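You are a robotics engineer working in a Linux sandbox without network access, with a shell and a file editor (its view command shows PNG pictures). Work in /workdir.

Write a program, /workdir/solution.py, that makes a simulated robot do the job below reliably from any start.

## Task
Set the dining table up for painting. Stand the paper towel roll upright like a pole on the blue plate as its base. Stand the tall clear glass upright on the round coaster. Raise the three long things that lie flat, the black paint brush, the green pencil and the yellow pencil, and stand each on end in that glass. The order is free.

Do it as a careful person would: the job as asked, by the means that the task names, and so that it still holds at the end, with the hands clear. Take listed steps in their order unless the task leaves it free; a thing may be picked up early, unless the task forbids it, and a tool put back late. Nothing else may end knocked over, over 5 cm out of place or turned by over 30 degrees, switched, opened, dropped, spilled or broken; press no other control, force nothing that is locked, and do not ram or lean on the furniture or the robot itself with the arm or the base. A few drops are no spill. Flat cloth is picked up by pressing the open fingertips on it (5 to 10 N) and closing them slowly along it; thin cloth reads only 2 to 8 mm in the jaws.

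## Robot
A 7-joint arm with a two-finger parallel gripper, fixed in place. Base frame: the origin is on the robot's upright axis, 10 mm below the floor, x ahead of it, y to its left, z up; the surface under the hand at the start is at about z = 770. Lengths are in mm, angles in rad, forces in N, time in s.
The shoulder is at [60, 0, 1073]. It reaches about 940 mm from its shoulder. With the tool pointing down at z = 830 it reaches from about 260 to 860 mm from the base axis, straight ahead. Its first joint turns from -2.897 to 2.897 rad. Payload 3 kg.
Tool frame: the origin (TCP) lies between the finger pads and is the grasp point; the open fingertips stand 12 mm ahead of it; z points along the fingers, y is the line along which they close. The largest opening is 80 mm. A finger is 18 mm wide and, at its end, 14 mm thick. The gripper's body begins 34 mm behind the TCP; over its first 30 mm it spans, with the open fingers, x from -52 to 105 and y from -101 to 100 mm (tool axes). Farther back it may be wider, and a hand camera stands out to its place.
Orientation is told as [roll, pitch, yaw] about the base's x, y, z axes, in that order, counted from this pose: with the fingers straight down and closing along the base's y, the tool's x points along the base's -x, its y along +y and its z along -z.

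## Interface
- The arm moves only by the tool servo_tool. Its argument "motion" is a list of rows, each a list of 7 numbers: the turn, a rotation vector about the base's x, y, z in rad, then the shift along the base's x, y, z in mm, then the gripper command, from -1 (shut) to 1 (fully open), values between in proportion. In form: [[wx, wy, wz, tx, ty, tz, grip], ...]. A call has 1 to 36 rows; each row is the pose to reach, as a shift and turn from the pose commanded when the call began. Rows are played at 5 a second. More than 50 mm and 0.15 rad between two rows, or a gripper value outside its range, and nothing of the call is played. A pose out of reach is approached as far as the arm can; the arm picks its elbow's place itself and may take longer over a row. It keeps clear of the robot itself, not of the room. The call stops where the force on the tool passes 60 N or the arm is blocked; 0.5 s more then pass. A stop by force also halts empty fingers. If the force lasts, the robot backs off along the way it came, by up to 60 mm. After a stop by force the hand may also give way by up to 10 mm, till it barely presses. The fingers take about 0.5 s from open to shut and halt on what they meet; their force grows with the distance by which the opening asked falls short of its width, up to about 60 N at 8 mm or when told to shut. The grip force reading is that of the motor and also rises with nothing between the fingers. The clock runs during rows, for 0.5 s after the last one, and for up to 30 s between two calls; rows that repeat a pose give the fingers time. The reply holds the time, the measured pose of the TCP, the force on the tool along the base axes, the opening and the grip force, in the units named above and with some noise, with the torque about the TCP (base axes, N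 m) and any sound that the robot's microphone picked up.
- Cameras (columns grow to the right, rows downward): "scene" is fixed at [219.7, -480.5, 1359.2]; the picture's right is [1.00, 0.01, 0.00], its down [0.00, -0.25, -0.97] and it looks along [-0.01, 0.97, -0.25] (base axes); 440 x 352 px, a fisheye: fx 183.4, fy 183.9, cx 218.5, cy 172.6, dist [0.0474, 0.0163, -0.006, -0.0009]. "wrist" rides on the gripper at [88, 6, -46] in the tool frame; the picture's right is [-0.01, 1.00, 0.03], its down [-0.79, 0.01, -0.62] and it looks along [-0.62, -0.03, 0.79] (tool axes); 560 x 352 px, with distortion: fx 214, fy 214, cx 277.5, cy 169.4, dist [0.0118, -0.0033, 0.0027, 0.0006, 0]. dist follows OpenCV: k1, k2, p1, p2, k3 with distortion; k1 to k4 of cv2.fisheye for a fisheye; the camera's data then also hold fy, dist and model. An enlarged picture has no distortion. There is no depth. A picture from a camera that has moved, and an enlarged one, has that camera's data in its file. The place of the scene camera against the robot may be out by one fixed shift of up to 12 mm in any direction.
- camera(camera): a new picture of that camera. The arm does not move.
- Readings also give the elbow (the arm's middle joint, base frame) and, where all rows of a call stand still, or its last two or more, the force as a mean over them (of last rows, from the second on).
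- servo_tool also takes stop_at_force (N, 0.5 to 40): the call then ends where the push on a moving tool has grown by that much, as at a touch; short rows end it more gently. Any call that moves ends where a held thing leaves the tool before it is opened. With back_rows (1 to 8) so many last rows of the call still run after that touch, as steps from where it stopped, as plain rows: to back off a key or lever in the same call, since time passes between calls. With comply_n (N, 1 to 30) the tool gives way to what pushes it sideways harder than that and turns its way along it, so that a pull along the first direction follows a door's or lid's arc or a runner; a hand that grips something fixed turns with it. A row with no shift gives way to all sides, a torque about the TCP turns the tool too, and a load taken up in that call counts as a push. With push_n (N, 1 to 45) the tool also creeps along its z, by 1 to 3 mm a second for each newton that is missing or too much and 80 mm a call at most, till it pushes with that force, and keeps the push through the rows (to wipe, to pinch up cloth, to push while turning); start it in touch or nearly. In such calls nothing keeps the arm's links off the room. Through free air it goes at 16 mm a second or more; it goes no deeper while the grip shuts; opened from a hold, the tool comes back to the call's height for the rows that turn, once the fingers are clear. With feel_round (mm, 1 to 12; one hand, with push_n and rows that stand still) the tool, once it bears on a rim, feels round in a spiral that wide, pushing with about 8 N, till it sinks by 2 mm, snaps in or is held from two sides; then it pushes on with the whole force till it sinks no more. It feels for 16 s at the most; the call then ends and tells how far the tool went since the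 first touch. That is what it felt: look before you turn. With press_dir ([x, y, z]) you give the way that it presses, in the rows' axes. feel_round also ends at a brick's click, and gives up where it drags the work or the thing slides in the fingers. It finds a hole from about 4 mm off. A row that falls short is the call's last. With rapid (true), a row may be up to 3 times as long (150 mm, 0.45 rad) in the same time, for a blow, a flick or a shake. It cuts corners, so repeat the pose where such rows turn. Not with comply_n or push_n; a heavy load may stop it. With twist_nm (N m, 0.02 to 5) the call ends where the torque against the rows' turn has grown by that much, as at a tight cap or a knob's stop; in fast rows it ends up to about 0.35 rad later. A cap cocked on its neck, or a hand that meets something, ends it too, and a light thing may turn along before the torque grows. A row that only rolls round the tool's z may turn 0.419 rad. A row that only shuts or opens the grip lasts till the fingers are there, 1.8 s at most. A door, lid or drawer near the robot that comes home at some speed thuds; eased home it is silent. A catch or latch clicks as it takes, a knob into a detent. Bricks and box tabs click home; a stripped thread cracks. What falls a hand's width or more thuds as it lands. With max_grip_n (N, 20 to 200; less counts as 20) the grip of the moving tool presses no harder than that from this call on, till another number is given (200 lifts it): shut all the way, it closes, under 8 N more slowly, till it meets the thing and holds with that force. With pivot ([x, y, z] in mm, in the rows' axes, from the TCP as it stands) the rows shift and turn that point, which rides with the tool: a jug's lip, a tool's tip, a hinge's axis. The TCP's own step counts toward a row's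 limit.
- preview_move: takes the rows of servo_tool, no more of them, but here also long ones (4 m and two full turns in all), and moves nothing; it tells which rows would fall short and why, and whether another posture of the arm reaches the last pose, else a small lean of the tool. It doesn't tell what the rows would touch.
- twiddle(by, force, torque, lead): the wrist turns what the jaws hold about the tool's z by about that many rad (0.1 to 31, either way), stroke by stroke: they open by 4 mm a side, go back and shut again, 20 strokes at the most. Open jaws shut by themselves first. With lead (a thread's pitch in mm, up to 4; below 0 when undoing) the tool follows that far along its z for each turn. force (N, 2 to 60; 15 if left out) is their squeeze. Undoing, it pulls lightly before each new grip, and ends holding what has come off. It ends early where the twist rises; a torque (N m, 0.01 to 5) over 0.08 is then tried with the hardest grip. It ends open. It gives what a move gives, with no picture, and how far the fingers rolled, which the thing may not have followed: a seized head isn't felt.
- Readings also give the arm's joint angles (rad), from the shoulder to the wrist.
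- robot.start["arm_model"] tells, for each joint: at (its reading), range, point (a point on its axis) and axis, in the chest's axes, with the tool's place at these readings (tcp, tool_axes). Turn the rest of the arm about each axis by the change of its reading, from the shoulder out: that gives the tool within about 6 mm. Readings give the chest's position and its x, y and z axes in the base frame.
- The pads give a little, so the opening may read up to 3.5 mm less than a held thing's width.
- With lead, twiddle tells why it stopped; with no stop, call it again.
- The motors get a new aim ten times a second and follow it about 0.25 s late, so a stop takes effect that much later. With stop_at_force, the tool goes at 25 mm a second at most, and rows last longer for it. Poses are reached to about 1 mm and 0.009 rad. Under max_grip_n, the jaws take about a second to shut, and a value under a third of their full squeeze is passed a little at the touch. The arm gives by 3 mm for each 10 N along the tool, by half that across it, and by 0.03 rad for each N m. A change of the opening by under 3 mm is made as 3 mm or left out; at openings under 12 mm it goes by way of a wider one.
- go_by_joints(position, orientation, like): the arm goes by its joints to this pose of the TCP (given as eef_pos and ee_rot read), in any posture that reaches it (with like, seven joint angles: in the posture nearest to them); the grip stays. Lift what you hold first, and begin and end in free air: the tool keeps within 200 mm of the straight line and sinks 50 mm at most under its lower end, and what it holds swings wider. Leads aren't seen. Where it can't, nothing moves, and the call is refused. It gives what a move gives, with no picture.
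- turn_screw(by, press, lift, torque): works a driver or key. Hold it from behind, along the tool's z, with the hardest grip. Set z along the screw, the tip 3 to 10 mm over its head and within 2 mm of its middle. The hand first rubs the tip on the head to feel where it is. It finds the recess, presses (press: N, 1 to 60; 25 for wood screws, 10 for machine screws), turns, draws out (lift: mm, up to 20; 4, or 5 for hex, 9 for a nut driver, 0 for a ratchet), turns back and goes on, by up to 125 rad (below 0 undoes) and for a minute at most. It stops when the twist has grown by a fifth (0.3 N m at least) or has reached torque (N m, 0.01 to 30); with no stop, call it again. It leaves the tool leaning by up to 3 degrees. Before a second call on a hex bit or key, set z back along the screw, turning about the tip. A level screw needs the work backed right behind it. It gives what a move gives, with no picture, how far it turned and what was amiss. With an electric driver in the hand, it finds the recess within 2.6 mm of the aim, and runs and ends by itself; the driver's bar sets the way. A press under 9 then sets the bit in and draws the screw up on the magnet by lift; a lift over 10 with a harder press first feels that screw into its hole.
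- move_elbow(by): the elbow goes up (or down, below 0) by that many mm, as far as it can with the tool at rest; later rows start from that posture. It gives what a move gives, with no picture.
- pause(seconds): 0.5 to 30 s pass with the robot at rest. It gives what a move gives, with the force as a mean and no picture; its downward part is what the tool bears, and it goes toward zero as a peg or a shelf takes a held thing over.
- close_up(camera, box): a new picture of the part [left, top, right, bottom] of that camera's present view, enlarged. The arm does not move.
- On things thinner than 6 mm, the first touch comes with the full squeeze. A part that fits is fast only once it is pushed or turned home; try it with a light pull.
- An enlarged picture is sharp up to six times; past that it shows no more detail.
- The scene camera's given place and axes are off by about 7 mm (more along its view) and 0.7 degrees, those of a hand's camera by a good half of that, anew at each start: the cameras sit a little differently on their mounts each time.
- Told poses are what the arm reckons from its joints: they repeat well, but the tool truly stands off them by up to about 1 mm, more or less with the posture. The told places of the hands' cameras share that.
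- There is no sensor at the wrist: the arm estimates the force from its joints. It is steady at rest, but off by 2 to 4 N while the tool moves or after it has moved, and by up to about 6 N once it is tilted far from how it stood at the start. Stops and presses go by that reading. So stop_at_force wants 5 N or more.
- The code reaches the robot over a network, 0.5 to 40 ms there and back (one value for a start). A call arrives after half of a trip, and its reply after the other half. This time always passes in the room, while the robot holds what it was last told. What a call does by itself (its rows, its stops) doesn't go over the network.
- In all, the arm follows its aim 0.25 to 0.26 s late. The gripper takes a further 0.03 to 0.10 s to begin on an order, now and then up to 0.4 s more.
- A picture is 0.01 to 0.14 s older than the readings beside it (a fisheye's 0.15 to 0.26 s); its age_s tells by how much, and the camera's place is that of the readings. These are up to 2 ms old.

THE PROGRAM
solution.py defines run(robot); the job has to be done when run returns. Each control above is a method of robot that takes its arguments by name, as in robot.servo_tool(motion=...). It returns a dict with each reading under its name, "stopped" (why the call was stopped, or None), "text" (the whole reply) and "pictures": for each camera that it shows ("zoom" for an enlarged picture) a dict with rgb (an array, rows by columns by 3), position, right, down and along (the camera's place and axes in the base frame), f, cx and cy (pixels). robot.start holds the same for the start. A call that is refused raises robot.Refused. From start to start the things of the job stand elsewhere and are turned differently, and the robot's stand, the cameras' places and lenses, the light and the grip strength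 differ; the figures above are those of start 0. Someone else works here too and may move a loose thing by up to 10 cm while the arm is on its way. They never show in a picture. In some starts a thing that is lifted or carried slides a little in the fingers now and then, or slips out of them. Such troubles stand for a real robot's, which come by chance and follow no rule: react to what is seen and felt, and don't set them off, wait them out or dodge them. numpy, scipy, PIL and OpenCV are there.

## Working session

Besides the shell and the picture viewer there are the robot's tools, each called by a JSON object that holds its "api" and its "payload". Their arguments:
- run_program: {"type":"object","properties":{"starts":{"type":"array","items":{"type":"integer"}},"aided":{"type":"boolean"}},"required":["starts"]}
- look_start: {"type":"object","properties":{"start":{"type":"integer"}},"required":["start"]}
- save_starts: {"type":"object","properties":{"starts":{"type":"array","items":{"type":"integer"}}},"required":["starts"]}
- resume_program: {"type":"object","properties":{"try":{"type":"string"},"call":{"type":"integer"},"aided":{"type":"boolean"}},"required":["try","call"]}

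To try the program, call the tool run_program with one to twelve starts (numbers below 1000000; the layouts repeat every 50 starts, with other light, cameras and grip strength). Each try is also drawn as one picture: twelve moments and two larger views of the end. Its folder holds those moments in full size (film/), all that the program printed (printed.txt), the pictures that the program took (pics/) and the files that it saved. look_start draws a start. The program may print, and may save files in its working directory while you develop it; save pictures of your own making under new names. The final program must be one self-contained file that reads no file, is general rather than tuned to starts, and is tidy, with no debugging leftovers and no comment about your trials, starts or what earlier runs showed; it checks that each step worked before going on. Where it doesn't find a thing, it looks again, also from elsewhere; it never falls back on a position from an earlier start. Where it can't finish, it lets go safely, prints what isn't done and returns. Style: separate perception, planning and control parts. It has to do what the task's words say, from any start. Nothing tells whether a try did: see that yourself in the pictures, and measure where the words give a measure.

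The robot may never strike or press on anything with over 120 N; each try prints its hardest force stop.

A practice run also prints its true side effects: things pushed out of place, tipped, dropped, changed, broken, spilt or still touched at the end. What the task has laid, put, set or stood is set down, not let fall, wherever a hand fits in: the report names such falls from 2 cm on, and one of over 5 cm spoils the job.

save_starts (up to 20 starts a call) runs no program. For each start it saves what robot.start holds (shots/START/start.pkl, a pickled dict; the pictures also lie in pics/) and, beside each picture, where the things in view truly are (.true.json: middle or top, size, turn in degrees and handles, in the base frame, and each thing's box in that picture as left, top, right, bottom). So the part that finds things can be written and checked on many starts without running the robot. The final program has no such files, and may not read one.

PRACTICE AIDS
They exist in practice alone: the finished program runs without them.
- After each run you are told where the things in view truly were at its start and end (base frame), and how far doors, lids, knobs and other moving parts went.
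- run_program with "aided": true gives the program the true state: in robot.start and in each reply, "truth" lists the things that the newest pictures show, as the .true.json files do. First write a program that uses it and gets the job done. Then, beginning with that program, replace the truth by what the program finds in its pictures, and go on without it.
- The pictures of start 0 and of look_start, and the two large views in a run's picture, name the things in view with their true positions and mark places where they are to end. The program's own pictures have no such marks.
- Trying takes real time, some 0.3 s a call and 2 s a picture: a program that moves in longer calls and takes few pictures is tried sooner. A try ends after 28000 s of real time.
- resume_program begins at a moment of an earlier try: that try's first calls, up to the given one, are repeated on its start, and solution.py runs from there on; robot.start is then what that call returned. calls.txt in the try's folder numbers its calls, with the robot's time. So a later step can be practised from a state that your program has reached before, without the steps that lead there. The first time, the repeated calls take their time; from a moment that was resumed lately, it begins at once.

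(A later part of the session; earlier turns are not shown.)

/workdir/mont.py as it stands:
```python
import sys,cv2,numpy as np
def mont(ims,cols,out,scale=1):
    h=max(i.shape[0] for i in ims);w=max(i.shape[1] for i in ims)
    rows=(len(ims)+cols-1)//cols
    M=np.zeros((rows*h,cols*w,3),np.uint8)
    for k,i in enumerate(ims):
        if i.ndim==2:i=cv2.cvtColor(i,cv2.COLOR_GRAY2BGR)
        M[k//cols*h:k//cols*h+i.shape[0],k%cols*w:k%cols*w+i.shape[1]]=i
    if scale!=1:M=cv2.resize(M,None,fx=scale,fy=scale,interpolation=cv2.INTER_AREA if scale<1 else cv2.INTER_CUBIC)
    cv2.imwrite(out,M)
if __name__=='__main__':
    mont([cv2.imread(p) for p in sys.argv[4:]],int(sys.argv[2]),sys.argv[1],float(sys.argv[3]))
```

```bash
cd /workdir; cat > tab2.py <<'E'
import json,pickle,glob,sys,numpy as np
def truth(s):
    T={}
    for c in ('scene','wrist'):
        for t in json.load(open(f'shots/{s}/pics/000_{c}.true.json'))['things']:
            T[(t['name'],tuple(t['centre']))]=t
    return list(T.values())
if __name__=='__main__':
  for s in sorted(int(p.split('/')[1]) for p in glob.glob('shots/*')):
    d=pickle.load(open(f'shots/{s}/start.pkl','rb'))
    T=truth(s)
    w=d['pictures']['wrist']
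    print('%3d'%s,'%4.0f %4.0f %4.0f'%tuple(d['eef_pos']),'z%d'%T[0]['foot_top_z'][0],' '.join('%s %3d@%4d%s'%(t['name'][:3] if t['name'][0]!='w' else t['name'].split()[1][:3],np.hypot(t['centre'][0]-60,t['centre'][1]),np.degrees(np.arctan2(t['centre'][1],t['centre'][0]-60)),'T' if t['tilt'] else '') for t in T))
    print('        ',w['rgb'].shape,w['f'],w['cx'],w['cy'],np.round(w['position']-d['eef_pos']),np.round(w['along'],2),w['model'],w['dist'],d['pictures']['scene']['rgb'].shape,d['pictures']['scene']['model'],d['chest position'], set(tuple(t['size']) for t in T)-{(162,162,279),(200,200,25),(72,68,140),(96,96,7),(220,51,17),(172,8,8)})
E
python3 tab2.py
```

```text
  0  368  340 1168 z770 pap 879@  -8 pla 512@ -38 gla 839@  23 coa 612@  -1 pai 345@  -3 pen 617@  39 pen 445@  37
         (352, 560, 3) 214.0 277.5 169.4 [-88.   5.  46.] [ 0.62 -0.03 -0.79] radial [ 0.0118 -0.0033  0.0027  0.0006  0.    ] (352, 440, 3) fisheye [0.1, -0.0, 1072.9] set()
  1  425  -48 1197 z754 pap 743@  -9 pla 796@ -25 gla 723@   0 coa 539@  -6 pai 441@ -35 pen 727@  16 pen 467@  22
         (352, 560, 3) 283.4 295.4 174.8 [-86.  -4.  47.] [ 0.53  0.04 -0.85] radial [-0.0615  0.0287  0.0003  0.0006  0.    ] (352, 440, 3) fisheye [0.1, 0.0, 1073.0] set()
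  2  527   16 1148 z752 pap 828@  10 pla 806@ -19 gla 872@  25 coa 565@   0 pai 493@ -31 pen 777@  28 pen 462@  20
         (352, 560, 3) 243.0 284.7 184.8 [-89.  -0.  48.] [ 0.52  0.02 -0.85] radial [-0.0445  0.0128  0.0009 -0.0003  0.    ] (352, 440, 3) fisheye [-0.0, -0.3, 1073.0] set()
  3  260  415 1213 z762 pap 791@   8 pla 800@ -18 gla 703@  27 coa 540@ -10 pai 446@   9 pen 704@  45 pen 472@  32
         (352, 560, 3) 249.0 278.2 181.3 [-85.   0.  45.] [ 0.62  0.01 -0.79] radial [-0.0073  0.0074 -0.0006 -0.0004  0.    ] (352, 440, 3) fisheye [-0.2, -0.2, 1073.0] set()
  4  364  148 1223 z765 pap 828@  10 pla 680@ -27 gla 682@  24 coa 601@  -6 pai 374@ -24 pen 562@  27 pen 431@  16
         (352, 560, 3) 280.6 274.5 186.5 [-87.   2.  48.] [ 0.61  0.03 -0.79] radial [-0.0325  0.007   0.0002  0.0002  0.    ] (352, 440, 3) fisheye [-0.0, 0.1, 1073.0] set()
  5  401   90 1182 z761 pap 884@   3 pla 629@ -19 gla 781@  18 coa 625@  27 pai 418@   3 pen 843@  33 pen 533@  36
         (352, 560, 3) 270.5 278.9 183.7 [-87.   2.  47.] [ 0.6  -0.01 -0.8 ] radial [-0.0465  0.0146 -0.0011  0.0007  0.    ] (352, 440, 3) fisheye [-0.0, -0.1, 1073.1] set()
  6  310 -373 1137 z760 pap 876@ -62 pla 687@ -76 gla 640@ -33 coa 741@ -44 pai 420@ -71 pen 695@ -17 pen 522@ -14
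         (352, 560, 3) 260.9 281.8 167.7 [-90.   2.  50.] [ 0.59  0.03 -0.8 ] radial [-0.0417 -0.0099  0.0012 -0.0023  0.    ] (352, 440, 3) fisheye [-0.1, -0.1, 1073.0] set()
  7  502  182 1158 z757 pap 807@ -11 pla 630@ -29 gla 711@  17 coa 462@  10 pai 393@ -19 pen 631@  40 pen 374@  24
         (352, 560, 3) 233.4 278.6 171.5 [-85.   5.  46.] [ 0.56  0.   -0.83] radial [ 0.0163  0.0015  0.002  -0.0004  0.    ] (352, 440, 3) fisheye [-0.0, 0.1, 1072.7] set()
  8  447    4 1179 z751 pap 792@  -1 pla 841@ -16 gla 878@  31 coa 509@  -9 pai 361@   6 pen 561@  41 pen 452@  25
         (352, 560, 3) 220.3 276.8 171.0 [-87.   0.  48.] [ 0.59  0.06 -0.8 ] radial [ 0.0149  0.0036 -0.0001  0.0012  0.    ] (352, 440, 3) fisheye [0.1, -0.0, 1073.1] set()
  9  369  -61 1180 z764 pap 783@  -1 pla 610@ -31 gla 681@  25 coa 681@  12 pai 513@ -11 pen 644@  40 pen 434@  15
         (352, 560, 3) 259.1 290.9 170.6 [-88.  -1.  51.] [ 0.63  0.04 -0.78] radial [ 0.0113 -0.0099 -0.001  -0.0016  0.    ] (352, 440, 3) fisheye [0.1, -0.1, 1073.0] set()
 10  433  263 1136 z768 pap 804@  -3 pla 614@ -24 gla 827@  17 coa 490@  -5 pai 318@ -21 pen 743@  38 pen 442@  38
         (352, 560, 3) 258.7 279.2 170.0 [-87.  -0.  47.] [ 0.63  0.06 -0.78] radial [ 0.0176 -0.0034  0.0001  0.0004  0.    ] (352, 440, 3) fisheye [-0.1, -0.0, 1072.9] set()
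 11  428 -102 1133 z752 pap 779@  -5 pla 706@ -27 gla 826@  14 coa 561@  16 pai 329@ -16 pen 608@  34 pen 397@  29
         (352, 560, 3) 231.5 267.9 180.5 [-94.  -4.  51.] [ 0.56  0.05 -0.83] radial [-0.0375  0.0053 -0.0005 -0.0004  0.    ] (352, 440, 3) fisheye [0.0, 0.1, 1073.1] set()
 12  345 -237 1183 z768 pap 879@ -48 pla 697@ -67 gla 689@ -30 coa 529@ -49 pai 423@ -87 pen 652@ -15 pen 446@ -10
         (352, 560, 3) 224.0 279.0 181.0 [-85.   5.  49.] [ 0.58 -0.06 -0.81] radial [-0.037   0.0281 -0.0004  0.0005  0.    ] (352, 440, 3) fisheye [0.0, -0.1, 1072.9] set()
 13  472  200 1211 z762 pap 869@  -1 pla 667@ -18 gla 851@  39 coa 781@  23 pai 593@   7 pen 633@  34 pen 497@  31
         (352, 560, 3) 257.2 282.2 181.1 [-93.   4.  51.] [ 0.56  0.02 -0.83] radial [-0.0165  0.0097 -0.0012  0.0017  0.    ] (352, 440, 3) fisheye [-0.1, 0.1, 1073.2] set()
 14  463   10 1213 z755 pap 734@  18 pla 787@ -14 gla 856@  25 coa 570@  36 pai 360@   2 pen 809@  42 pen 514@  46
         (352, 560, 3) 249.5 267.7 173.7 [-89.  -6.  47.] [ 0.6  -0.06 -0.8 ] radial [-0.0391 -0.0006 -0.0021 -0.0005  0.    ] (352, 440, 3) fisheye [0.0, 0.1, 1073.1] set()
 15  531  146 1222 z767 pap 860@   4 pla 723@ -18 gla 785@  16 coa 547@   1 pai 426@ -25 pen 786@  37 pen 507@  24
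         (352, 560, 3) 255.7 276.7 182.1 [-84.   1.  46.] [ 0.53  0.03 -0.85] radial [-0.0499  0.0199 -0.001  -0.0009  0.    ] (352, 440, 3) fisheye [-0.0, 0.1, 1072.9] set()
 16  405  260 1160 z756 pap 738@  -5 pla 767@ -24 gla 844@  21 coa 707@   8 pai 390@   1 pen 731@  39 pen 512@  25
         (352, 560, 3) 236.5 274.7 181.8 [-88.  -6.  47.] [ 0.55  0.07 -0.83] radial [-0.0221 -0.005   0.0004  0.0011  0.    ] (352, 440, 3) fisheye [0.0, 0.1, 1072.9] set()
 17  357  176 1184 z770 pap 806@   3 pla 768@ -13 gla 783@  21 coa 678@  22 pai 534@ -10 pen 838@  37 pen 601@  50
         (352, 560, 3) 270.9 271.4 182.5 [-92.   3.  50.] [ 0.5  -0.04 -0.86] radial [-0.0601  0.0252 -0.0002 -0.0003  0.    ] (352, 440, 3) fisheye [0.1, 0.1, 1072.8] set()
 18  352  247 1133 z764 pap 790@   1 pla 647@ -20 gla 714@  19 coa 578@   4 pai 426@   4 pen 756@  33 pen 540@  42
         (352, 560, 3) 250.8 267.9 172.2 [-93.   1.  48.] [ 0.57 -0.05 -0.82] radial [-0.0334  0.0091 -0.0001 -0.0016  0.    ] (352, 440, 3) fisheye [-0.0, 0.0, 1073.0] set()
 19  460  127 1134 z755 pap 817@  -2 pla 821@ -22 gla 750@   9 coa 589@   1 pai 512@ -38 pen 676@  21 pen 570@  19
         (352, 560, 3) 222.4 271.5 181.3 [-92.  -2.  47.] [ 0.54  0.07 -0.84] radial [ 0.0165  0.0072 -0.0027  0.0013  0.    ] (352, 440, 3) fisheye [-0.1, 0.1, 1073.1] set()
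 20  398   35 1215 z766 pap 849@ -10 pla 551@ -27 gla 800@  24 coa 630@   0 pai 378@   0 pen 605@  26 pen 527@  25
         (352, 560, 3) 260.6 273.3 172.1 [-85.  -3.  46.] [ 0.49  0.04 -0.87] radial [ 0.0105  0.0079  0.0019 -0.0001  0.    ] (352, 440, 3) fisheye [0.0, 0.1, 1072.9] set()
 21  552   45 1159 z752 pap 824@  -1 pla 780@ -21 gla 694@  20 coa 604@   7 pai 406@ -21 pen 518@  36 pen 409@  17
         (352, 560, 3) 244.2 273.2 183.1 [-88.   6.  45.] [ 0.61  0.03 -0.79] radial [-0.0158  0.012  -0.0008  0.0009  0.    ] (352, 440, 3) fisheye [0.1, 0.1, 1073.2] set()
 22  400   93 1186 z753 pap 853@  20 pla 590@ -18 gla 696@  29 coa 584@  12 pai 454@ -28 pen 820@  36 pen 461@  27
         (352, 560, 3) 252.5 268.8 179.9 [-86.  -2.  47.] [ 0.52  0.02 -0.86] radial [-0.0152  0.0001  0.0011 -0.0013  0.    ] (352, 440, 3) fisheye [-0.1, 0.1, 1072.9] set()
 23  510   18 1121 z769 pap 802@  -9 pla 826@ -29 gla 811@   3 coa 611@   1 pai 326@ -31 pen 680@  23 pen 463@  28
         (352, 560, 3) 283.1 272.0 173.0 [-87.  -3.  47.] [ 0.56 -0.01 -0.83] radial [-0.0491  0.0112 -0.0024 -0.0007  0.    ] (352, 440, 3) fisheye [0.1, 0.1, 1073.0] set()
 24  316  295 1209 z758 pap 863@  -5 pla 739@ -29 gla 862@  14 coa 643@  10 pai 380@ -34 pen 681@  25 pen 501@  14
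         (352, 560, 3) 280.5 280.6 172.5 [-88.  -0.  52.] [ 0.5  -0.07 -0.86] radial [-0.0273 -0.0025 -0.0003 -0.0009  0.    ] (352, 440, 3) fisheye [-0.0, 0.0, 1073.0] set()
 25  484 -124 1212 z754 pap 737@   2 pla 651@ -23 gla 830@  13 coa 467@   5 pai 309@ -25 pen 751@  30 pen 471@  23
         (352, 560, 3) 285.0 284.7 169.6 [-95.   2.  50.] [ 0.53 -0.07 -0.84] radial [-0.044   0.0103 -0.0003 -0.0015  0.    ] (352, 440, 3) fisheye [0.1, -0.1, 1073.2] set()
 26  481 -141 1207 z768 pap 747@  14 pla 628@ -14 gla 862@  39 coa 421@  31 pai 367@  10 pen 727@  39 pen 587@  46
         (352, 560, 3) 271.5 276.8 167.0 [-93.  -2.  48.] [ 0.63  0.03 -0.78] radial [-0.0554  0.0244  0.0003  0.0005  0.    ] (352, 440, 3) fisheye [-0.0, -0.0, 1073.0] set()
 27  376   92 1127 z760 pap 838@  38 pla 615@  33 gla 864@  81 coa 832@  51 pai 413@  43 pen 688@  74 pen 546@  83
         (352, 560, 3) 264.6 284.6 183.2 [-90.   5.  51.] [ 0.57 -0.01 -0.82] radial [-0.0466  0.0178  0.0007 -0.0007  0.    ] (352, 440, 3) fisheye [0.0, 0.1, 1073.1] set()
 28  276  373 1156 z760 pap 811@  11 pla 673@ -10 gla 601@  38 coa 528@  18 pai 471@ -24 pen 758@  38 pen 455@  47
         (352, 560, 3) 253.8 273.5 169.6 [-96.   6.  51.] [ 0.6 -0.  -0.8] radial [-0.0228  0.0201  0.0009 -0.0005  0.    ] (352, 440, 3) fisheye [-0.1, -0.0, 1072.9] set()
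 29  505 -105 1177 z765 pap 878@ -35 pla 780@ -63 gla 614@ -29 coa 554@ -43 pai 348@ -67 pen 761@ -16 pen 518@  -8
         (352, 560, 3) 269.1 268.0 169.9 [-95.   4.  51.] [ 0.59 -0.02 -0.8 ] radial [-0.027   0.0062  0.0003  0.      0.    ] (352, 440, 3) fisheye [0.1, 0.0, 1073.1] set()
 30  534  -17 1134 z759 pap 846@ -21 pla 570@ -53 gla 784@   4 coa 521@ -20 pai 301@   2 pen 608@  24 pen 434@   8
         (352, 560, 3) 260.4 285.1 172.3 [-92.  -4.  50.] [ 0.54 -0.04 -0.84] radial [-0.0501 -0.0057  0.0023 -0.0007  0.    ] (352, 440, 3) fisheye [-0.0, -0.0, 1073.0] set()
 31  502  -99 1166 z762 pap 830@  13 pla 637@ -19 gla 678@  19 coa 439@   7 pai 381@ -17 pen 799@  33 pen 547@  32
         (352, 560, 3) 256.6 276.9 175.1 [-89.   4.  46.] [ 0.54  0.01 -0.84] radial [-0.0449  0.0167  0.0006 -0.0005  0.    ] (352, 440, 3) fisheye [-0.1, -0.1, 1073.1] set()
 32  396  109 1123 z763 pap 828@ -18 pla 592@ -26 gla 837@  14 coa 515@   6 pai 411@ -29 pen 744@  26 pen 415@  26
         (352, 560, 3) 272.9 274.9 169.0 [-87.  -5.  48.] [ 0.6  -0.07 -0.8 ] radial [-0.0413  0.0029  0.0012 -0.0009  0.    ] (352, 440, 3) fisheye [-0.0, 0.0, 1073.0] set()
 33  352 -233 1188 z765 pap 814@ -50 pla 729@ -72 gla 703@ -37 coa 639@ -52 pai 490@ -63 pen 528@ -34 pen 410@ -37
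         (352, 560, 3) 270.2 280.8 178.5 [-88.  -4.  48.] [ 0.56  0.01 -0.83] radial [-0.0201  0.0014 -0.0001 -0.0013  0.    ] (352, 440, 3) fisheye [0.1, -0.1, 1073.0] set()
 34  349  332 1121 z766 pap 764@  72 pla 828@  58 gla 857@  92 coa 561@  78 pai 700@  38 pen 618@  96 pen 487@  77
         (352, 560, 3) 217.1 284.5 173.2 [-85.   4.  48.] [ 0.56 -0.07 -0.83] radial [-0.0094  0.0027 -0.0001  0.0004  0.    ] (352, 440, 3) fisheye [-0.1, 0.1, 1073.1] set()
 35  451 -121 1129 z756 pap 782@   0 pla 821@ -20 gla 678@  25 coa 706@  11 pai 370@ -32 pen 743@  36 pen 533@  28
         (352, 560, 3) 269.7 263.2 165.4 [-93.  -0.  49.] [ 0.57 -0.06 -0.82] radial [ 0.0111 -0.0066  0.0001 -0.0011  0.    ] (352, 440, 3) fisheye [0.2, -0.0, 1072.9] set()
 36  420  246 1112 z752 pap 859@   3 pla 794@ -21 gla 798@  25 coa 624@   0 pai 549@ -18 pen 831@  37 pen 562@  29
         (352, 560, 3) 223.5 280.7 171.3 [-85.  -6.  48.] [ 0.57 -0.04 -0.82] radial [ 0.015  -0.0032 -0.0006 -0.0003  0.    ] (352, 440, 3) fisheye [-0.0, 0.0, 1072.8] set()
 37  446 -180 1166 z770 pap 852@  15 pla 676@ -19 gla 676@  22 coa 616@  10 pai 387@ -28 pen 691@  41 pen 464@  34
         (352, 560, 3) 221.0 286.0 179.6 [-91.   4.  52.] [ 0.51  0.04 -0.86] radial [-0.0312  0.0068 -0.0006 -0.0005  0.    ] (352, 440, 3) fisheye [-0.2, -0.0, 1073.0] set()
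 38  368 -215 1160 z770 pap 788@ -14 pla 598@ -23 gla 719@  23 coa 697@   0 pai 330@ -20 pen 609@  23 pen 527@  11
         (352, 560, 3) 259.8 271.9 184.4 [-91.   4.  48.] [ 0.59 -0.02 -0.81] radial [-0.0441  0.01    0.0008 -0.0007  0.    ] (352, 440, 3) fisheye [0.1, -0.0, 1072.8] set()
 39  410 -125 1134 z753 pap 815@  -5 pla 798@ -25 gla 822@  24 coa 634@  -7 pai 424@ -21 pen 565@  25 pen 455@  18
         (352, 560, 3) 244.1 279.9 182.5 [-92.   3.  46.] [ 0.53 -0.06 -0.85] radial [-0.0046  0.01   -0.0016 -0.0013  0.    ] (352, 440, 3) fisheye [0.0, 0.1, 1073.0] set()
 40  353  329 1196 z764 pap 672@  24 pla 801@   5 gla 869@  52 coa 539@  17 pai 627@ -13 pen 576@  58 pen 505@  43
         (352, 560, 3) 220.1 281.9 176.1 [-87.  -3.  52.] [ 0.56 -0.03 -0.83] radial [-0.0582  0.0236  0.0008 -0.0019  0.    ] (352, 440, 3) fisheye [0.1, 0.1, 1073.0] set()
 41  368  110 1136 z753 pap 798@   6 pla 662@ -21 gla 758@  21 coa 476@  18 pai 398@ -25 pen 798@  38 pen 637@  40
         (352, 560, 3) 255.1 281.5 166.9 [-87.  -4.  46.] [ 0.57  0.02 -0.82] radial [-0.0425 -0.0003  0.0001 -0.0007  0.    ] (352, 440, 3) fisheye [0.1, -0.1, 1073.1] set()
 42  484   33 1131 z761 pap 819@ -29 pla 710@ -59 gla 708@ -12 coa 352@ -19 pai 383@ -58 pen 748@  -1 pen 548@  -5
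         (352, 560, 3) 217.8 282.7 173.1 [-93.   1.  48.] [ 0.58  0.04 -0.81] radial [ 0.0043 -0.004   0.0003 -0.0009  0.    ] (352, 440, 3) fisheye [-0.1, -0.1, 1072.9] set()
 43  273  259 1143 z751 pap 808@  -4 pla 672@ -28 gla 730@  11 coa 522@   3 pai 437@ -44 pen 743@  28 pen 510@  25
         (352, 560, 3) 272.7 279.2 169.0 [-89.  -6.  46.] [ 0.59  0.05 -0.81] radial [-0.0025 -0.0029 -0.0001  0.0001  0.    ] (352, 440, 3) fisheye [-0.1, 0.0, 1073.1] set()
 44  291  304 1190 z760 pap 830@   9 pla 512@ -46 gla 703@  31 coa 670@  -1 pai 547@ -16 pen 576@  28 pen 496@  26
         (352, 560, 3) 222.5 273.7 177.4 [-86.  -1.  45.] [ 0.61  0.04 -0.79] radial [-0.0181  0.0175  0.002  -0.0018  0.    ] (352, 440, 3) fisheye [-0.1, -0.0, 1073.0] set()
 45  466  220 1188 z766 pap 688@   8 pla 729@ -14 gla 782@  36 coa 469@   0 pai 324@ -21 pen 640@  38 pen 450@  24
         (352, 560, 3) 244.9 276.1 181.4 [-88.   1.  46.] [ 0.51  0.01 -0.86] radial [ 0.0059  0.0177  0.0009 -0.0008  0.    ] (352, 440, 3) fisheye [0.1, 0.1, 1072.9] set()
 46  380  -76 1160 z765 pap 757@  11 pla 817@ -18 gla 821@  24 coa 581@  19 pai 588@ -30 pen 796@  36 pen 518@  33
         (352, 560, 3) 261.7 283.3 182.2 [-93.  -0.  52.] [ 0.55 -0.03 -0.83] radial [-0.0414  0.018   0.0008 -0.0009  0.    ] (352, 440, 3) fisheye [0.0, 0.0, 1073.0] set()
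 47  506 -148 1202 z756 pap 804@   3 pla 567@ -38 gla 709@  25 coa 598@  -3 pai 441@ -12 pen 782@  36 pen 542@  46
         (352, 560, 3) 251.0 280.3 167.6 [-89.   1.  48.] [ 0.54 -0.06 -0.84] radial [ 0.0019 -0.0111 -0.0004  0.0001  0.    ] (352, 440, 3) fisheye [-0.1, 0.1, 1072.8] set()
 48  526 -146 1223 z767 pap 823@  12 pla 766@ -21 gla 836@  28 coa 548@   0 pai 455@ -29 pen 695@  35 pen 538@  38
         (352, 560, 3) 267.5 277.5 179.0 [-95.   1.  50.] [ 0.55 -0.03 -0.84] radial [ 0.0055  0.0031  0.0013 -0.0013  0.    ] (352, 440, 3) fisheye [0.1, 0.0, 1073.0] set()
 49  430  -18 1123 z766 pap 830@  -1 pla 825@ -22 gla 632@  33 coa 408@  10 pai 521@ -35 pen 639@  22 pen 577@  20
         (352, 560, 3) 258.7 290.8 175.0 [-94.   4.  49.] [ 0.6  -0.03 -0.8 ] radial [-0.0186  0.0007  0.0002  0.0023  0.    ] (352, 440, 3) fisheye [-0.1, -0.1, 1073.3] set()
 50  302  324 1144 z770 pap 879@  -8 pla 512@ -38 gla 839@  23 coa 612@   0 pai 345@  -3 pen 617@  39 pen 445@  37
         (352, 560, 3) 265.6 271.5 173.4 [-85.  -2.  44.] [ 0.62 -0.02 -0.79] radial [ 0.0015  0.0118 -0.0014 -0.0014  0.    ] (352, 440, 3) fisheye [-0.1, -0.0, 1073.2] set()
 51  375 -175 1110 z754 pap 743@  -9 pla 796@ -25 gla 723@   0 coa 539@  -6 pai 441@ -35 pen 727@  16 pen 467@  22
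         (352, 560, 3) 244.4 295.1 179.6 [-92.   5.  47.] [ 0.53  0.06 -0.84] radial [-0.0062 -0.0125  0.0014  0.0005  0.    ] (352, 440, 3) fisheye [-0.1, -0.1, 1073.1] set()
100  425 -233 1146 z770 pap 879@  -8 pla 512@ -38 gla 839@  23 coa 612@  -1 pai 345@  -3 pen 617@  39
         (352, 560, 3) 231.4 296.8 176.9 [-88.  -2.  46.] [ 0.61  0.01 -0.8 ] radial [0.0176 0.0118 0.0028 0.0011 0.    ] (352, 440, 3) fisheye [-0.1, 0.1, 1073.2] set()
101  532 -114 1198 z754 pap 743@  -9 pla 795@ -25 gla 723@   0 coa 539@  -6 pai 441@ -35 pen 727@  16 pen 467@  22
         (352, 560, 3) 230.8 274.8 183.8 [-85.   4.  49.] [ 0.61 -0.02 -0.79] radial [ 0.003  -0.0052  0.0002  0.      0.    ] (352, 440, 3) fisheye [0.1, -0.0, 1073.2] set()
```

```bash
cd /workdir; mkdir -p dev; cat > dev/base0.py <<'E'
import numpy as np, cv2, pickle, time
from scipy.spatial.transform import Rotation as Rot
R0=np.diag([-1.,1.,-1.])
UP=np.array([0,0,1.])
def rv(v): return Rot.from_rotvec(v).as_matrix()
def tool_R(az,tilt=0.,spin=0.):
    return rv([0,0,az])@rv([0,-tilt,0])@R0@rv([0,0,spin])
class Arm:
    def __init__(s,robot):
        s.r=robot; s.last=robot.start; s.grip=1.; s.log=[]
    @property
    def p(s): return np.array(s.last['eef_pos'],float)
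    @property
    def R(s): return Rot.from_euler('xyz',s.last['ee_rot']).as_matrix()@R0
    def show(s,tag=''):
        l=s.last
        print(tag,l['clock'],l['eef_pos'],l['ee_rot'],'F',l['contact_force'],l['ft_torque'],'w',l['gripper_width'],l['finger_force'],'q',l['joint angles'],l['stopped'])
    def move(s,p,R=None,step=40,turn=0.12,**kw):
        R=s.R if R is None else R
        while True:
            d=np.array(p)-s.p; w=Rot.from_matrix(R@s.R.T).as_rotvec()
            n=int(max(1,np.ceil(np.linalg.norm(d)/step),np.ceil(np.linalg.norm(w)/turn)))
            rows=[[*(w*k/n),*(d*k/n),s.grip] for k in range(1,min(n,36)+1)]
            s.last=s.r.servo_tool(motion=[[float(x) for x in r] for r in rows],**kw)
            if n<=36 or s.last['stopped']: break
        return s.last
    def jaw(s,w,**kw):
        s.grip=w/40-1
        s.last=s.r.servo_tool(motion=[[0,0,0,0,0,0,s.grip]]*2,**kw)
    def pic(s,tag='',cam='wrist'):
        r=s.r.camera(camera=cam); p=r['pictures'][cam]
        s.log.append(dict(tag=tag,pic=p,p=s.p,R=s.R,truth=r.get('truth')))
        return r
    def zoom(s,box,tag='',cam='wrist'):
        r=s.r.close_up(camera=cam,box=[int(b) for b in box]); p=r['pictures']['zoom']
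        s.log.append(dict(tag=tag,pic=p,p=s.p,R=s.R,truth=r.get('truth'),box=box))
        return r
    def save(s): pickle.dump(s.log,open('log.pkl','wb'))
def proj(pic,P):
    d=np.asarray(P,float)-pic['position']
    z=d@pic['along']
    return np.array([pic['cx']+pic['f']*(d@pic['right'])/z,pic['cy']+pic['f']*(d@pic['down'])/z])
E
cat > dev/e1.py <<'E'
def run(robot):
    a=Arm(robot)
    T={}
    for t in robot.start['truth']:
        T.setdefault(t['name'],[]).append(t)
    print(T)
    w=robot.start['pictures']['wrist']
    cp=a.R.T@(w['position']-a.p); ca=a.R.T@w['along']
    def look(P,az,tilt,dist,tag,half=(70,60)):
        R=tool_R(az,tilt)
        p=np.array(P)-R@ca*dist-R@cp
        t=time.time();a.move(p,R); a.show(tag); t1=time.time()
        print({k:(v if k not in('pictures','text') else list(v) if k=='pictures' else '') for k,v in a.last.items()})
        r=a.pic(tag); u=proj(r['pictures']['wrist'],P);t2=time.time()
        z=a.zoom([u[0]-half[0],u[1]-half[1],u[0]+half[0],u[1]+half[1]],tag+'z')
        print({k:(v if k!='rgb' else v.shape) for k,v in z['pictures']['zoom'].items()},t1-t,t2-t1,time.time()-t2)
        print(z['text'])
    look(T['coaster'][0]['centre'],0,-0.55,300,'coaster')
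    look(T['paint brush'][0]['centre'],-0.5,-0.55,300,'brush',(130,110))
    for i,pe in enumerate(T['pencil']): look(pe['centre'],0.3,-0.3,300,'pencil%d'%i,(110,100))
    look(T['water glass'][0]['centre'],-0.3,0.1,330,'glass',(80,80))
    look(T['water glass'][0]['centre'],-0.3,0.6,300,'glass2',(90,90))
    a.move([500,0,1200],tool_R(0,0))
    c=np.array(T['paper towel roll'][0]['centre'])+[0,0,140]
    look(c,-0.2,0.0,220,'roll',(130,110))
    a.move([500,-250,1200],tool_R(-0.4,0))
    look(T['waffle plate'][0]['centre'],-0.4,0.3,350,'plate',(110,90))
    a.pic('scene','scene')
    z=a.zoom([100,100,200,180],'sz','scene')
    print({k:(v if k!='rgb' else v.shape) for k,v in z['pictures']['zoom'].items()})
    r=robot.preview_move(motion=[[0,0,0,100,0,0,1],[0,0,0,500,0,0,1]])
    print({k:v for k,v in r.items()})
    a.save()
E
cat dev/base0.py dev/e1.py > solution.py
```

```text
(no output)
```

{"api": "run_program", "payload": {"starts": [1], "aided": true}}

```text
start 1: the program ran to its end; ended at 28 s after 29 calls; force stops 0; side effects: none; picture: runs/005_start1/film.png
truly, at the start (base frame, mm): paper towel roll middle [793.0, -125.0, 893.0], turned -97.0 degrees; waffle plate middle [777.0, -346.0, 766.0], turned -79.0 degrees; water glass middle [783.0, 8.0, 824.0], turned -53.0 degrees; coaster middle [596.0, -65.0, 757.0], turned -162.0 degrees; paint brush middle [418.0, -259.0, 762.0], turned 116.0 degrees; pencil middle [757.0, 209.0, 757.0], turned -151.0 degrees; pencil middle [491.0, 182.0, 757.0], turned 3.0 degrees
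truly, at the end (base frame, mm): paper towel roll middle [798.0, -126.0, 893.0], turned -97.0 degrees; waffle plate middle [777.0, -346.0, 766.0], turned -79.0 degrees; water glass middle [783.0, 8.0, 824.0], turned -53.0 degrees; coaster middle [596.0, -65.0, 757.0], turned -162.0 degrees; paint brush middle [418.0, -259.0, 762.0], turned 116.0 degrees; pencil middle [757.0, 209.0, 757.0], turned -151.0 degrees; pencil middle [491.0, 182.0, 757.0], turned 3.0 degrees
0], 'yaw': -162.0, 'tilt': 0, 'foot_top_z': [754.0, 761.0]}, {'name': 'paint brush', 'centre': [418.0, -259.0, 762.0], 'size': [220.0, 51.0, 17.0], 'yaw': 116.0, 'tilt': 0, 'foot_top_z': [754.0, 770.0], 'handles': [[446.0, -316.0, 761.0]]}, {'name': 'pencil', 'centre': [757.0, 209.0, 757.0], 'size': [172.0, 8.0, 8.0], 'yaw': -151.0, 'tilt': 0, 'foot_top_z': [754.0, 761.0]}, {'name': 'pencil', 'centre': [491.0, 182.0, 757.0], 'size': [172.0, 8.0, 8.0], 'yaw': 3.0, 'tilt': 0, 'foot_top_z': [754.0, 761.0]}], 'pictures': []}
{'position': array([ 525.9, -258. ,  993.4]), 'right': array([3.320e-01, 9.432e-01, 2.000e-04]), 'down': array([ 0.6142, -0.2163,  0.7588]), 'along': array([ 0.7159, -0.2518, -0.6513]), 'f': 542.0, 'cx': 280.9, 'cy': 174.6, 'age_s': 0.035, 'rgb': (350, 560, 3)} 2.653188705444336 0.6580884456634521 0.3826422691345215
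1.91 times; it has an f, cx and cy of its own
{'position': array([ 231.2,  494.9, 1492. ]), 'right': array([-0.4146, -0.91  ,  0.    ]), 'down': array([-0.7232,  0.3295, -0.607 ]), 'along': array([ 0.5524, -0.2517, -0.7947]), 'f': 680.5, 'cx': 508.8, 'cy': 374.9, 'age_s': 0.223, 'rgb': (440, 440, 3)}
{'stopped': None, 'text': 'would fall short: row 2 (row 2: the arm is stretched; short by 246.0 mm and 0.0 rad; no clear posture reaches the last pose from here)', 'would fall short': 'row 2 (row 2: the arm is stretched; short by 246.0 mm and 0.0 rad; no clear posture reaches the last pose from here)', 'truth': [{'name': 'paper towel roll', 'centre': [798.0, -126.0, 893.0], 'size': [162.0, 162.0, 279.0], 'yaw': -97.0, 'tilt': 0, 'foot_top_z': [754.0, 1033.0]}, {'name': 'waffle plate', 'centre': [777.0, -346.0, 766.0], 'size': [200.0, 200.0, 25.0], 'yaw': -79.0, 'tilt': 0, 'foot_top_z': [754.0, 779.0]}, {'name': 'water glass', 'centre': [783.0, 8.0, 824.0], 'size': [72.0, 68.0, 140.0], 'yaw': -53.0, 'tilt': 0, 'foot_top_z': [754.0, 894.0]}, {'name': 'coaster', 'centre': [596.0, -65.0, 757.0], 'size': [96.0, 96.0, 7.0], 'yaw': -162.0, 'tilt': 0, 'foot_top_z': [754.0, 761.0]}, {'name': 'paint brush', 'centre': [418.0, -259.0, 762.0], 'size': [220.0, 51.0, 17.0], 'yaw': 116.0, 'tilt': 0, 'foot_top_z': [754.0, 770.0], 'handles': [[446.0, -316.0, 761.0]]}, {'name': 'pencil', 'centre': [757.0, 209.0, 757.0], 'size': [172.0, 8.0, 8.0], 'yaw': -151.0, 'tilt': 0, 'foot_top_z': [754.0, 761.0]}, {'name': 'pencil', 'centre': [491.0, 182.0, 757.0], 'size': [172.0, 8.0, 8.0], 'yaw': 3.0, 'tilt': 0, 'foot_top_z': [754.0, 761.0]}], 'pictures': {}}
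```

```bash
cd /workdir; ls runs/005_start1 runs/005_start1/pics; cat runs/005_start1/calls.txt | cut -c1-200 | head -8; grep -v "^{" runs/005_start1/printed.txt | cut -c1-250; python3 mont.py v/a.png 3 1 runs/005_start1/pics/*zoom*.png
```

```text
runs/005_start1:
calls.txt
film
film.png
log.pkl
pics
printed.txt
solution.py

runs/005_start1/pics:
000_scene.json
000_scene.png
000_wrist.json
000_wrist.png
002_wrist.json
002_wrist.png
003_zoom.json
003_zoom.png
006_wrist.json
006_wrist.png
007_zoom.json
007_zoom.png
009_wrist.json
009_wrist.png
010_zoom.json
010_zoom.png
013_wrist.json
013_wrist.png
014_zoom.json
014_zoom.png
016_wrist.json
016_wrist.png
017_zoom.json
017_zoom.png
019_wrist.json
019_wrist.png
020_zoom.json
020_zoom.png
024_wrist.json
024_wrist.png
025_zoom.json
025_zoom.png
029_wrist.json
029_wrist.png
030_zoom.json
030_zoom.png
031_scene.json
031_scene.png
032_zoom.json
032_zoom.png
1 2.1 s servo_tool
2 2.2 s camera
3 2.2 s close_up
4 5.2 s servo_tool
5 5.2 s camera
6 5.2 s close_up
7 9.6 s servo_tool
8 9.6 s camera
coaster 2.1 [641.2, -74.6, 972.2] [-0.005, 0.55, -0.003] F [0.0, -0.2, -1.0] [0.01, 0.01, -0.11] w 80.0 0.1 q [-0.061, 0.565, -0.056, 1.48, -0.035, 1.644, -0.11] None
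2.89 times; it has an f, cx and cy of its own
brush 5.2 [455.0, -288.7, 976.4] [0.002, 0.55, -0.501] F [-2.1, -1.9, -1.2] [0.05, -0.19, -0.29] w 80.0 0.0 q [-0.339, 0.274, -0.29, 1.934, 0.005, 1.491, -0.141] None
1.56 times; it has an f, cx and cy of its own
pencil0 9.6 [750.5, 195.4, 976.0] [0.002, 0.299, 0.302] F [0.2, -0.1, -2.0] [0.12, 0.13, -0.11] w 80.0 0.0 q [0.23, 0.925, 0.094, 0.855, -0.075, 1.663, 0.002] None
1.72 times; it has an f, cx and cy of its own
pencil1 12.4 [486.1, 170.9, 976.4] [0.002, 0.299, 0.302] F [-0.9, 0.4, -0.1] [-0.09, -0.19, -0.03] w 80.0 0.1 q [0.216, 0.024, 0.157, 2.253, 0.021, 1.162, 0.061] None
1.72 times; it has an f, cx and cy of its own
glass 14.6 [673.4, 30.4, 1045.9] [-0.002, -0.096, -0.298] F [-1.3, 0.6, -0.5] [0.04, -0.22, -0.17] w 80.0 0.0 q [0.068, 0.173, -0.01, 1.936, -0.042, 0.944, 0.38] None
2.16 times; it has an f, cx and cy of its own
glass2 16.3 [610.2, 52.0, 953.6] [0.009, -0.604, -0.309] F [2.0, 0.1, 0.8] [0.28, 0.02, -0.12] w 80.0 0.1 q [0.19, 0.098, -0.183, 2.41, -1.232, 0.164, 1.501] None
1.92 times; it has an f, cx and cy of its own
roll 21.5 [761.2, -124.6, 1172.2] [-0.004, -0.002, -0.199] F [-0.3, -1.3, 0.3] [0.27, 0.02, -0.1] w 80.0 0.1 q [0.077, 0.604, -0.424, 0.988, 0.232, 1.592, -0.075] None
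1.56 times; it has an f, cx and cy of its own
plate 27.3 [615.7, -292.2, 973.9] [0.003, -0.298, -0.401] F [0.1, 0.1, 0.9] [0.17, -0.08, -0.14] w 80.0 0.0 q [0.063, 0.279, -0.555, 2.114, 0.34, 0.511, -0.326] None
1.91 times; it has an f, cx and cy of its own
```

View /workdir/v/a.png

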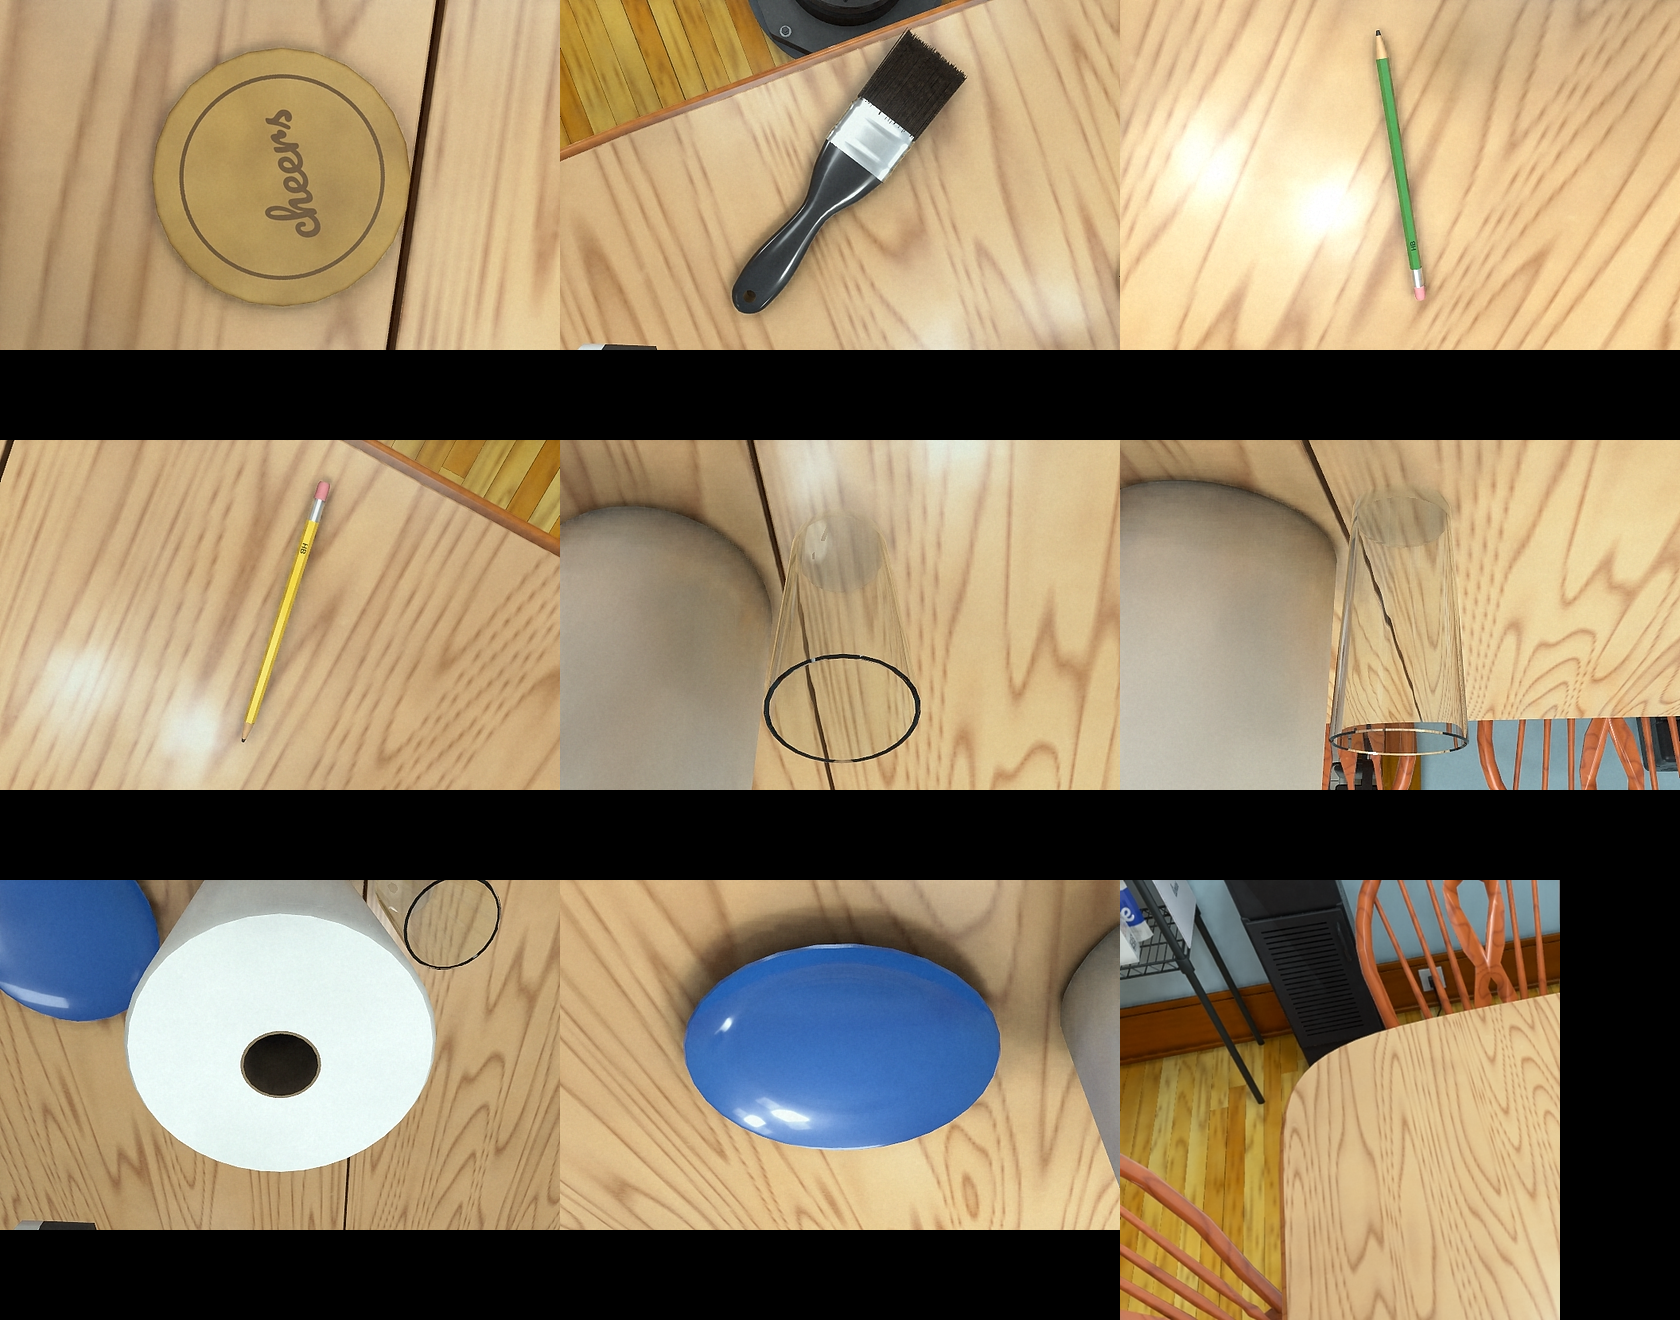

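View /workdir/runs/005_start1/film.png

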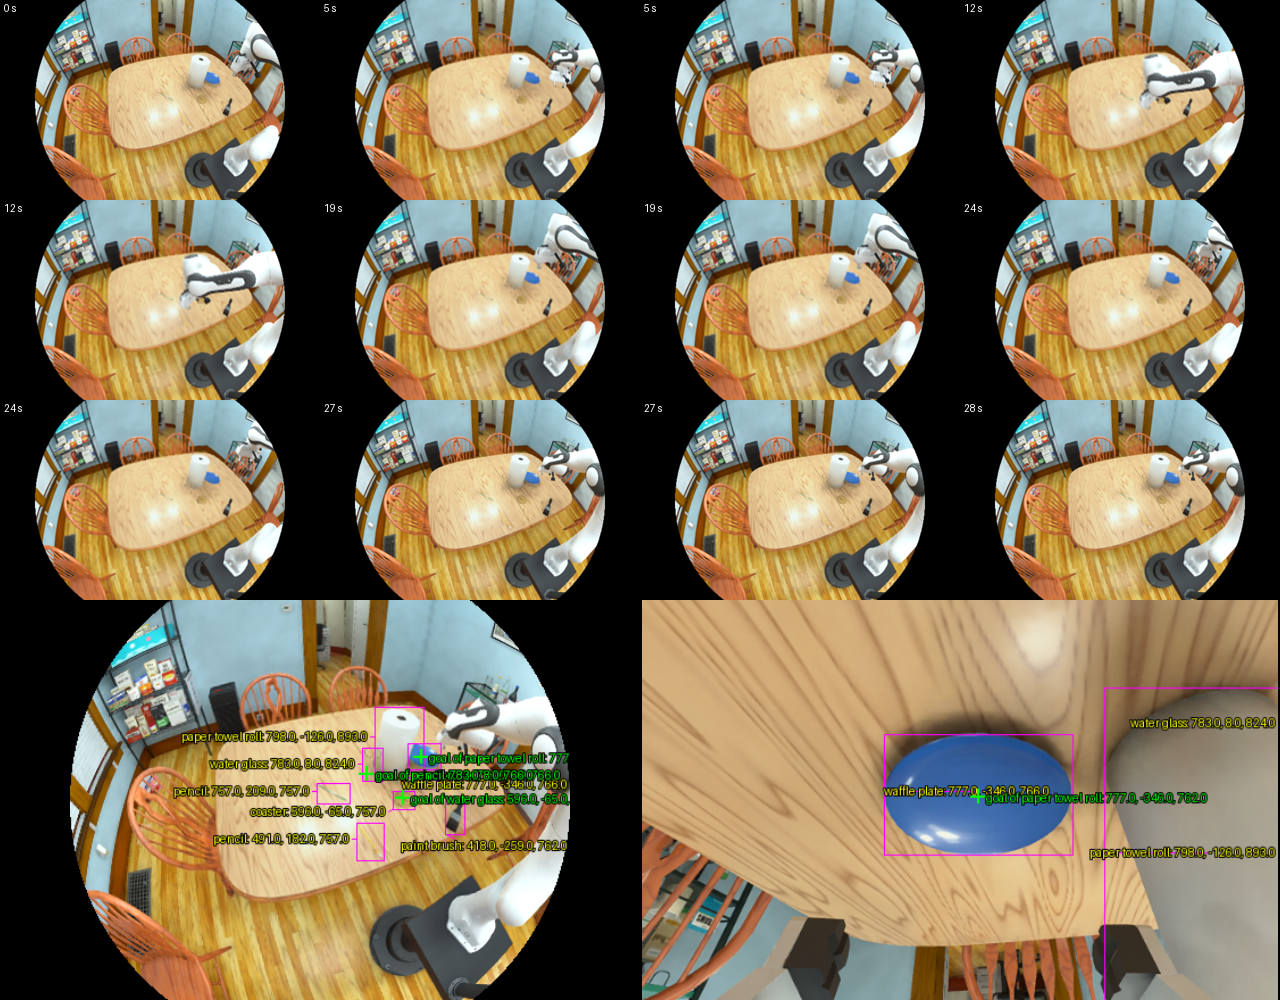

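```bash
cd /workdir; cat > dev/e2.py <<'E'
def fproj(pic,P):
    d=np.asarray(P,float)-pic['position']
    v=np.array([d@pic['right'],d@pic['down'],d@pic['along']])
    r=np.hypot(v[0],v[1]);th=np.arctan2(r,v[2]);k=pic['dist']
    td=th*(1+k[0]*th**2+k[1]*th**4+k[2]*th**6+k[3]*th**8)
    return np.array([pic['cx']+pic['f']*td*v[0]/r,pic['cy']+pic['fy']*td*v[1]/r])
def run(robot):
    a=Arm(robot)
    sc=robot.start['pictures']['scene']
    P=np.array([380,100,1270.])
    for yaw in (0,np.pi/2):
        a.move(P,tool_R(yaw-0.27,0)); a.show()
        u=fproj(sc,P+[0,0,90]); a.zoom([u[0]-45,u[1]-45,u[0]+45,u[1]+45],'g','scene')
        u=fproj(sc,P+[0,0,190]); a.zoom([u[0]-70,u[1]-70,u[0]+70,u[1]+70],'g','scene')
        a.move(P+[0,0,80],tool_R(yaw-0.27,0)); a.show()
        u=fproj(sc,P+[0,0,100]); a.zoom([u[0]-36,u[1]-36,u[0]+36,u[1]+36],'g','scene')
    a.pic('open'); a.jaw(40); a.show(); a.pic('half'); a.jaw(0); a.show(); a.pic('shut')
    a.save()
E
cat dev/base0.py dev/e2.py > solution.py
```

```text
(no output)
```

{"api": "run_program", "payload": {"starts": [0], "aided": true}}

```text
start 0: the program ran to its end; ended at 10 s after 15 calls; force stops 0; side effects: none; picture: runs/006_start0/film.png
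truly, at the start (base frame, mm): paper towel roll middle [930.0, -127.0, 909.0], turned -68.0 degrees; waffle plate middle [463.0, -316.0, 782.0], turned 75.0 degrees; water glass middle [827.0, 341.0, 840.0], turned -133.0 degrees; coaster middle [672.0, -11.0, 773.0], turned -169.0 degrees; paint brush middle [405.0, -22.0, 778.0], turned -22.0 degrees; pencil middle [536.0, 393.0, 774.0], turned -68.0 degrees; pencil middle [413.0, 271.0, 774.0], turned 69.0 degrees
truly, at the end (base frame, mm): paper towel roll middle [930.0, -127.0, 909.0], turned -68.0 degrees; waffle plate middle [463.0, -316.0, 782.0], turned 75.0 degrees; water glass middle [827.0, 341.0, 840.0], turned -133.0 degrees; coaster middle [672.0, -11.0, 773.0], turned -169.0 degrees; paint brush middle [405.0, -22.0, 778.0], turned -22.0 degrees; pencil middle [536.0, 393.0, 774.0], turned -68.0 degrees; pencil middle [413.0, 271.0, 774.0], turned 69.0 degrees
 1.9 [379.7, 99.4, 1270.4] [0.002, 0.002, -0.269] F [-0.1, 1.9, 0.9] [-0.41, -0.11, -0.1] w 80.0 0.1 q [0.604, -0.688, -0.195, 2.178, -0.12, 1.642, 0.712] None
 2.9 [380.2, 100.6, 1349.9] [0.0, 0.002, -0.269] F [1.0, 1.3, -0.4] [-0.28, -0.01, -0.26] w 80.0 0.1 q [0.625, -0.597, -0.19, 1.901, -0.11, 1.829, 0.709] None
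 6.2 [380.3, 100.6, 1269.5] [-0.002, -0.002, 1.3] F [-1.3, -0.9, 1.1] [-0.12, -0.16, -0.21] w 80.0 0.0 q [1.028, -0.78, -0.442, 2.168, -0.307, 1.695, -0.637] None
 7.4 [379.4, 99.5, 1351.1] [-0.002, -0.005, 1.297] F [-1.4, 0.1, 0.1] [-0.1, -0.2, -0.17] w 80.0 0.0 q [1.058, -0.682, -0.421, 1.89, -0.272, 1.874, -0.66] None
 8.6 [379.6, 99.5, 1350.7] [-0.002, -0.004, 1.297] F [-1.8, 0.1, 0.1] [-0.09, -0.14, -0.17] w 40.1 0.0 q [1.058, -0.682, -0.421, 1.89, -0.272, 1.874, -0.66] None
 9.7 [379.5, 99.5, 1350.7] [-0.002, -0.004, 1.297] F [-1.8, 0.0, 0.1] [-0.09, -0.14, -0.17] w 0.0 46.0 q [1.058, -0.682, -0.421, 1.89, -0.272, 1.874, -0.66] None
```

```bash
cd /workdir; cat > dev/g.py <<'E'
exec(open('dev/base0.py').read())
import sys; sys.path.insert(0,'.')
from mont import mont
L=pickle.load(open('runs/006_start0/log.pkl','rb'))
ims=[]
for i,e in enumerate(L):
    p=e['pic']; im=p['rgb'][...,::-1].copy()
    if e['tag']=='g':
        # rectify onto tool plane
        ax=0 if i<3 else 1
        s=[0.7,1.1,0.45][i%3]
        U,V=np.meshgrid(np.arange(-280,280)*s,40-np.arange(520)[::-1]*s)
        P=e['p']+U[...,None]*e['R'][:,ax]+V[...,None]*e['R'][:,2]
        uv=proj(p,P)
        im=cv2.remap(im,uv[0].astype('f4'),uv[1].astype('f4'),cv2.INTER_CUBIC)
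        for g in range(-600,300,50):
            x=int(g/s+280); y=int(519-(40-g)/s)
            im[::6,max(0,x):max(0,x+1)]=(0,255,0) if g else (0,0,255)
            im[max(0,y):max(0,y+1),::6]=(0,255,0) if g else (0,0,255)
    ims.append(im)
mont(ims,3,'v/a.png',0.9)
E
python3 dev/g.py
```

```text
(no output)
```

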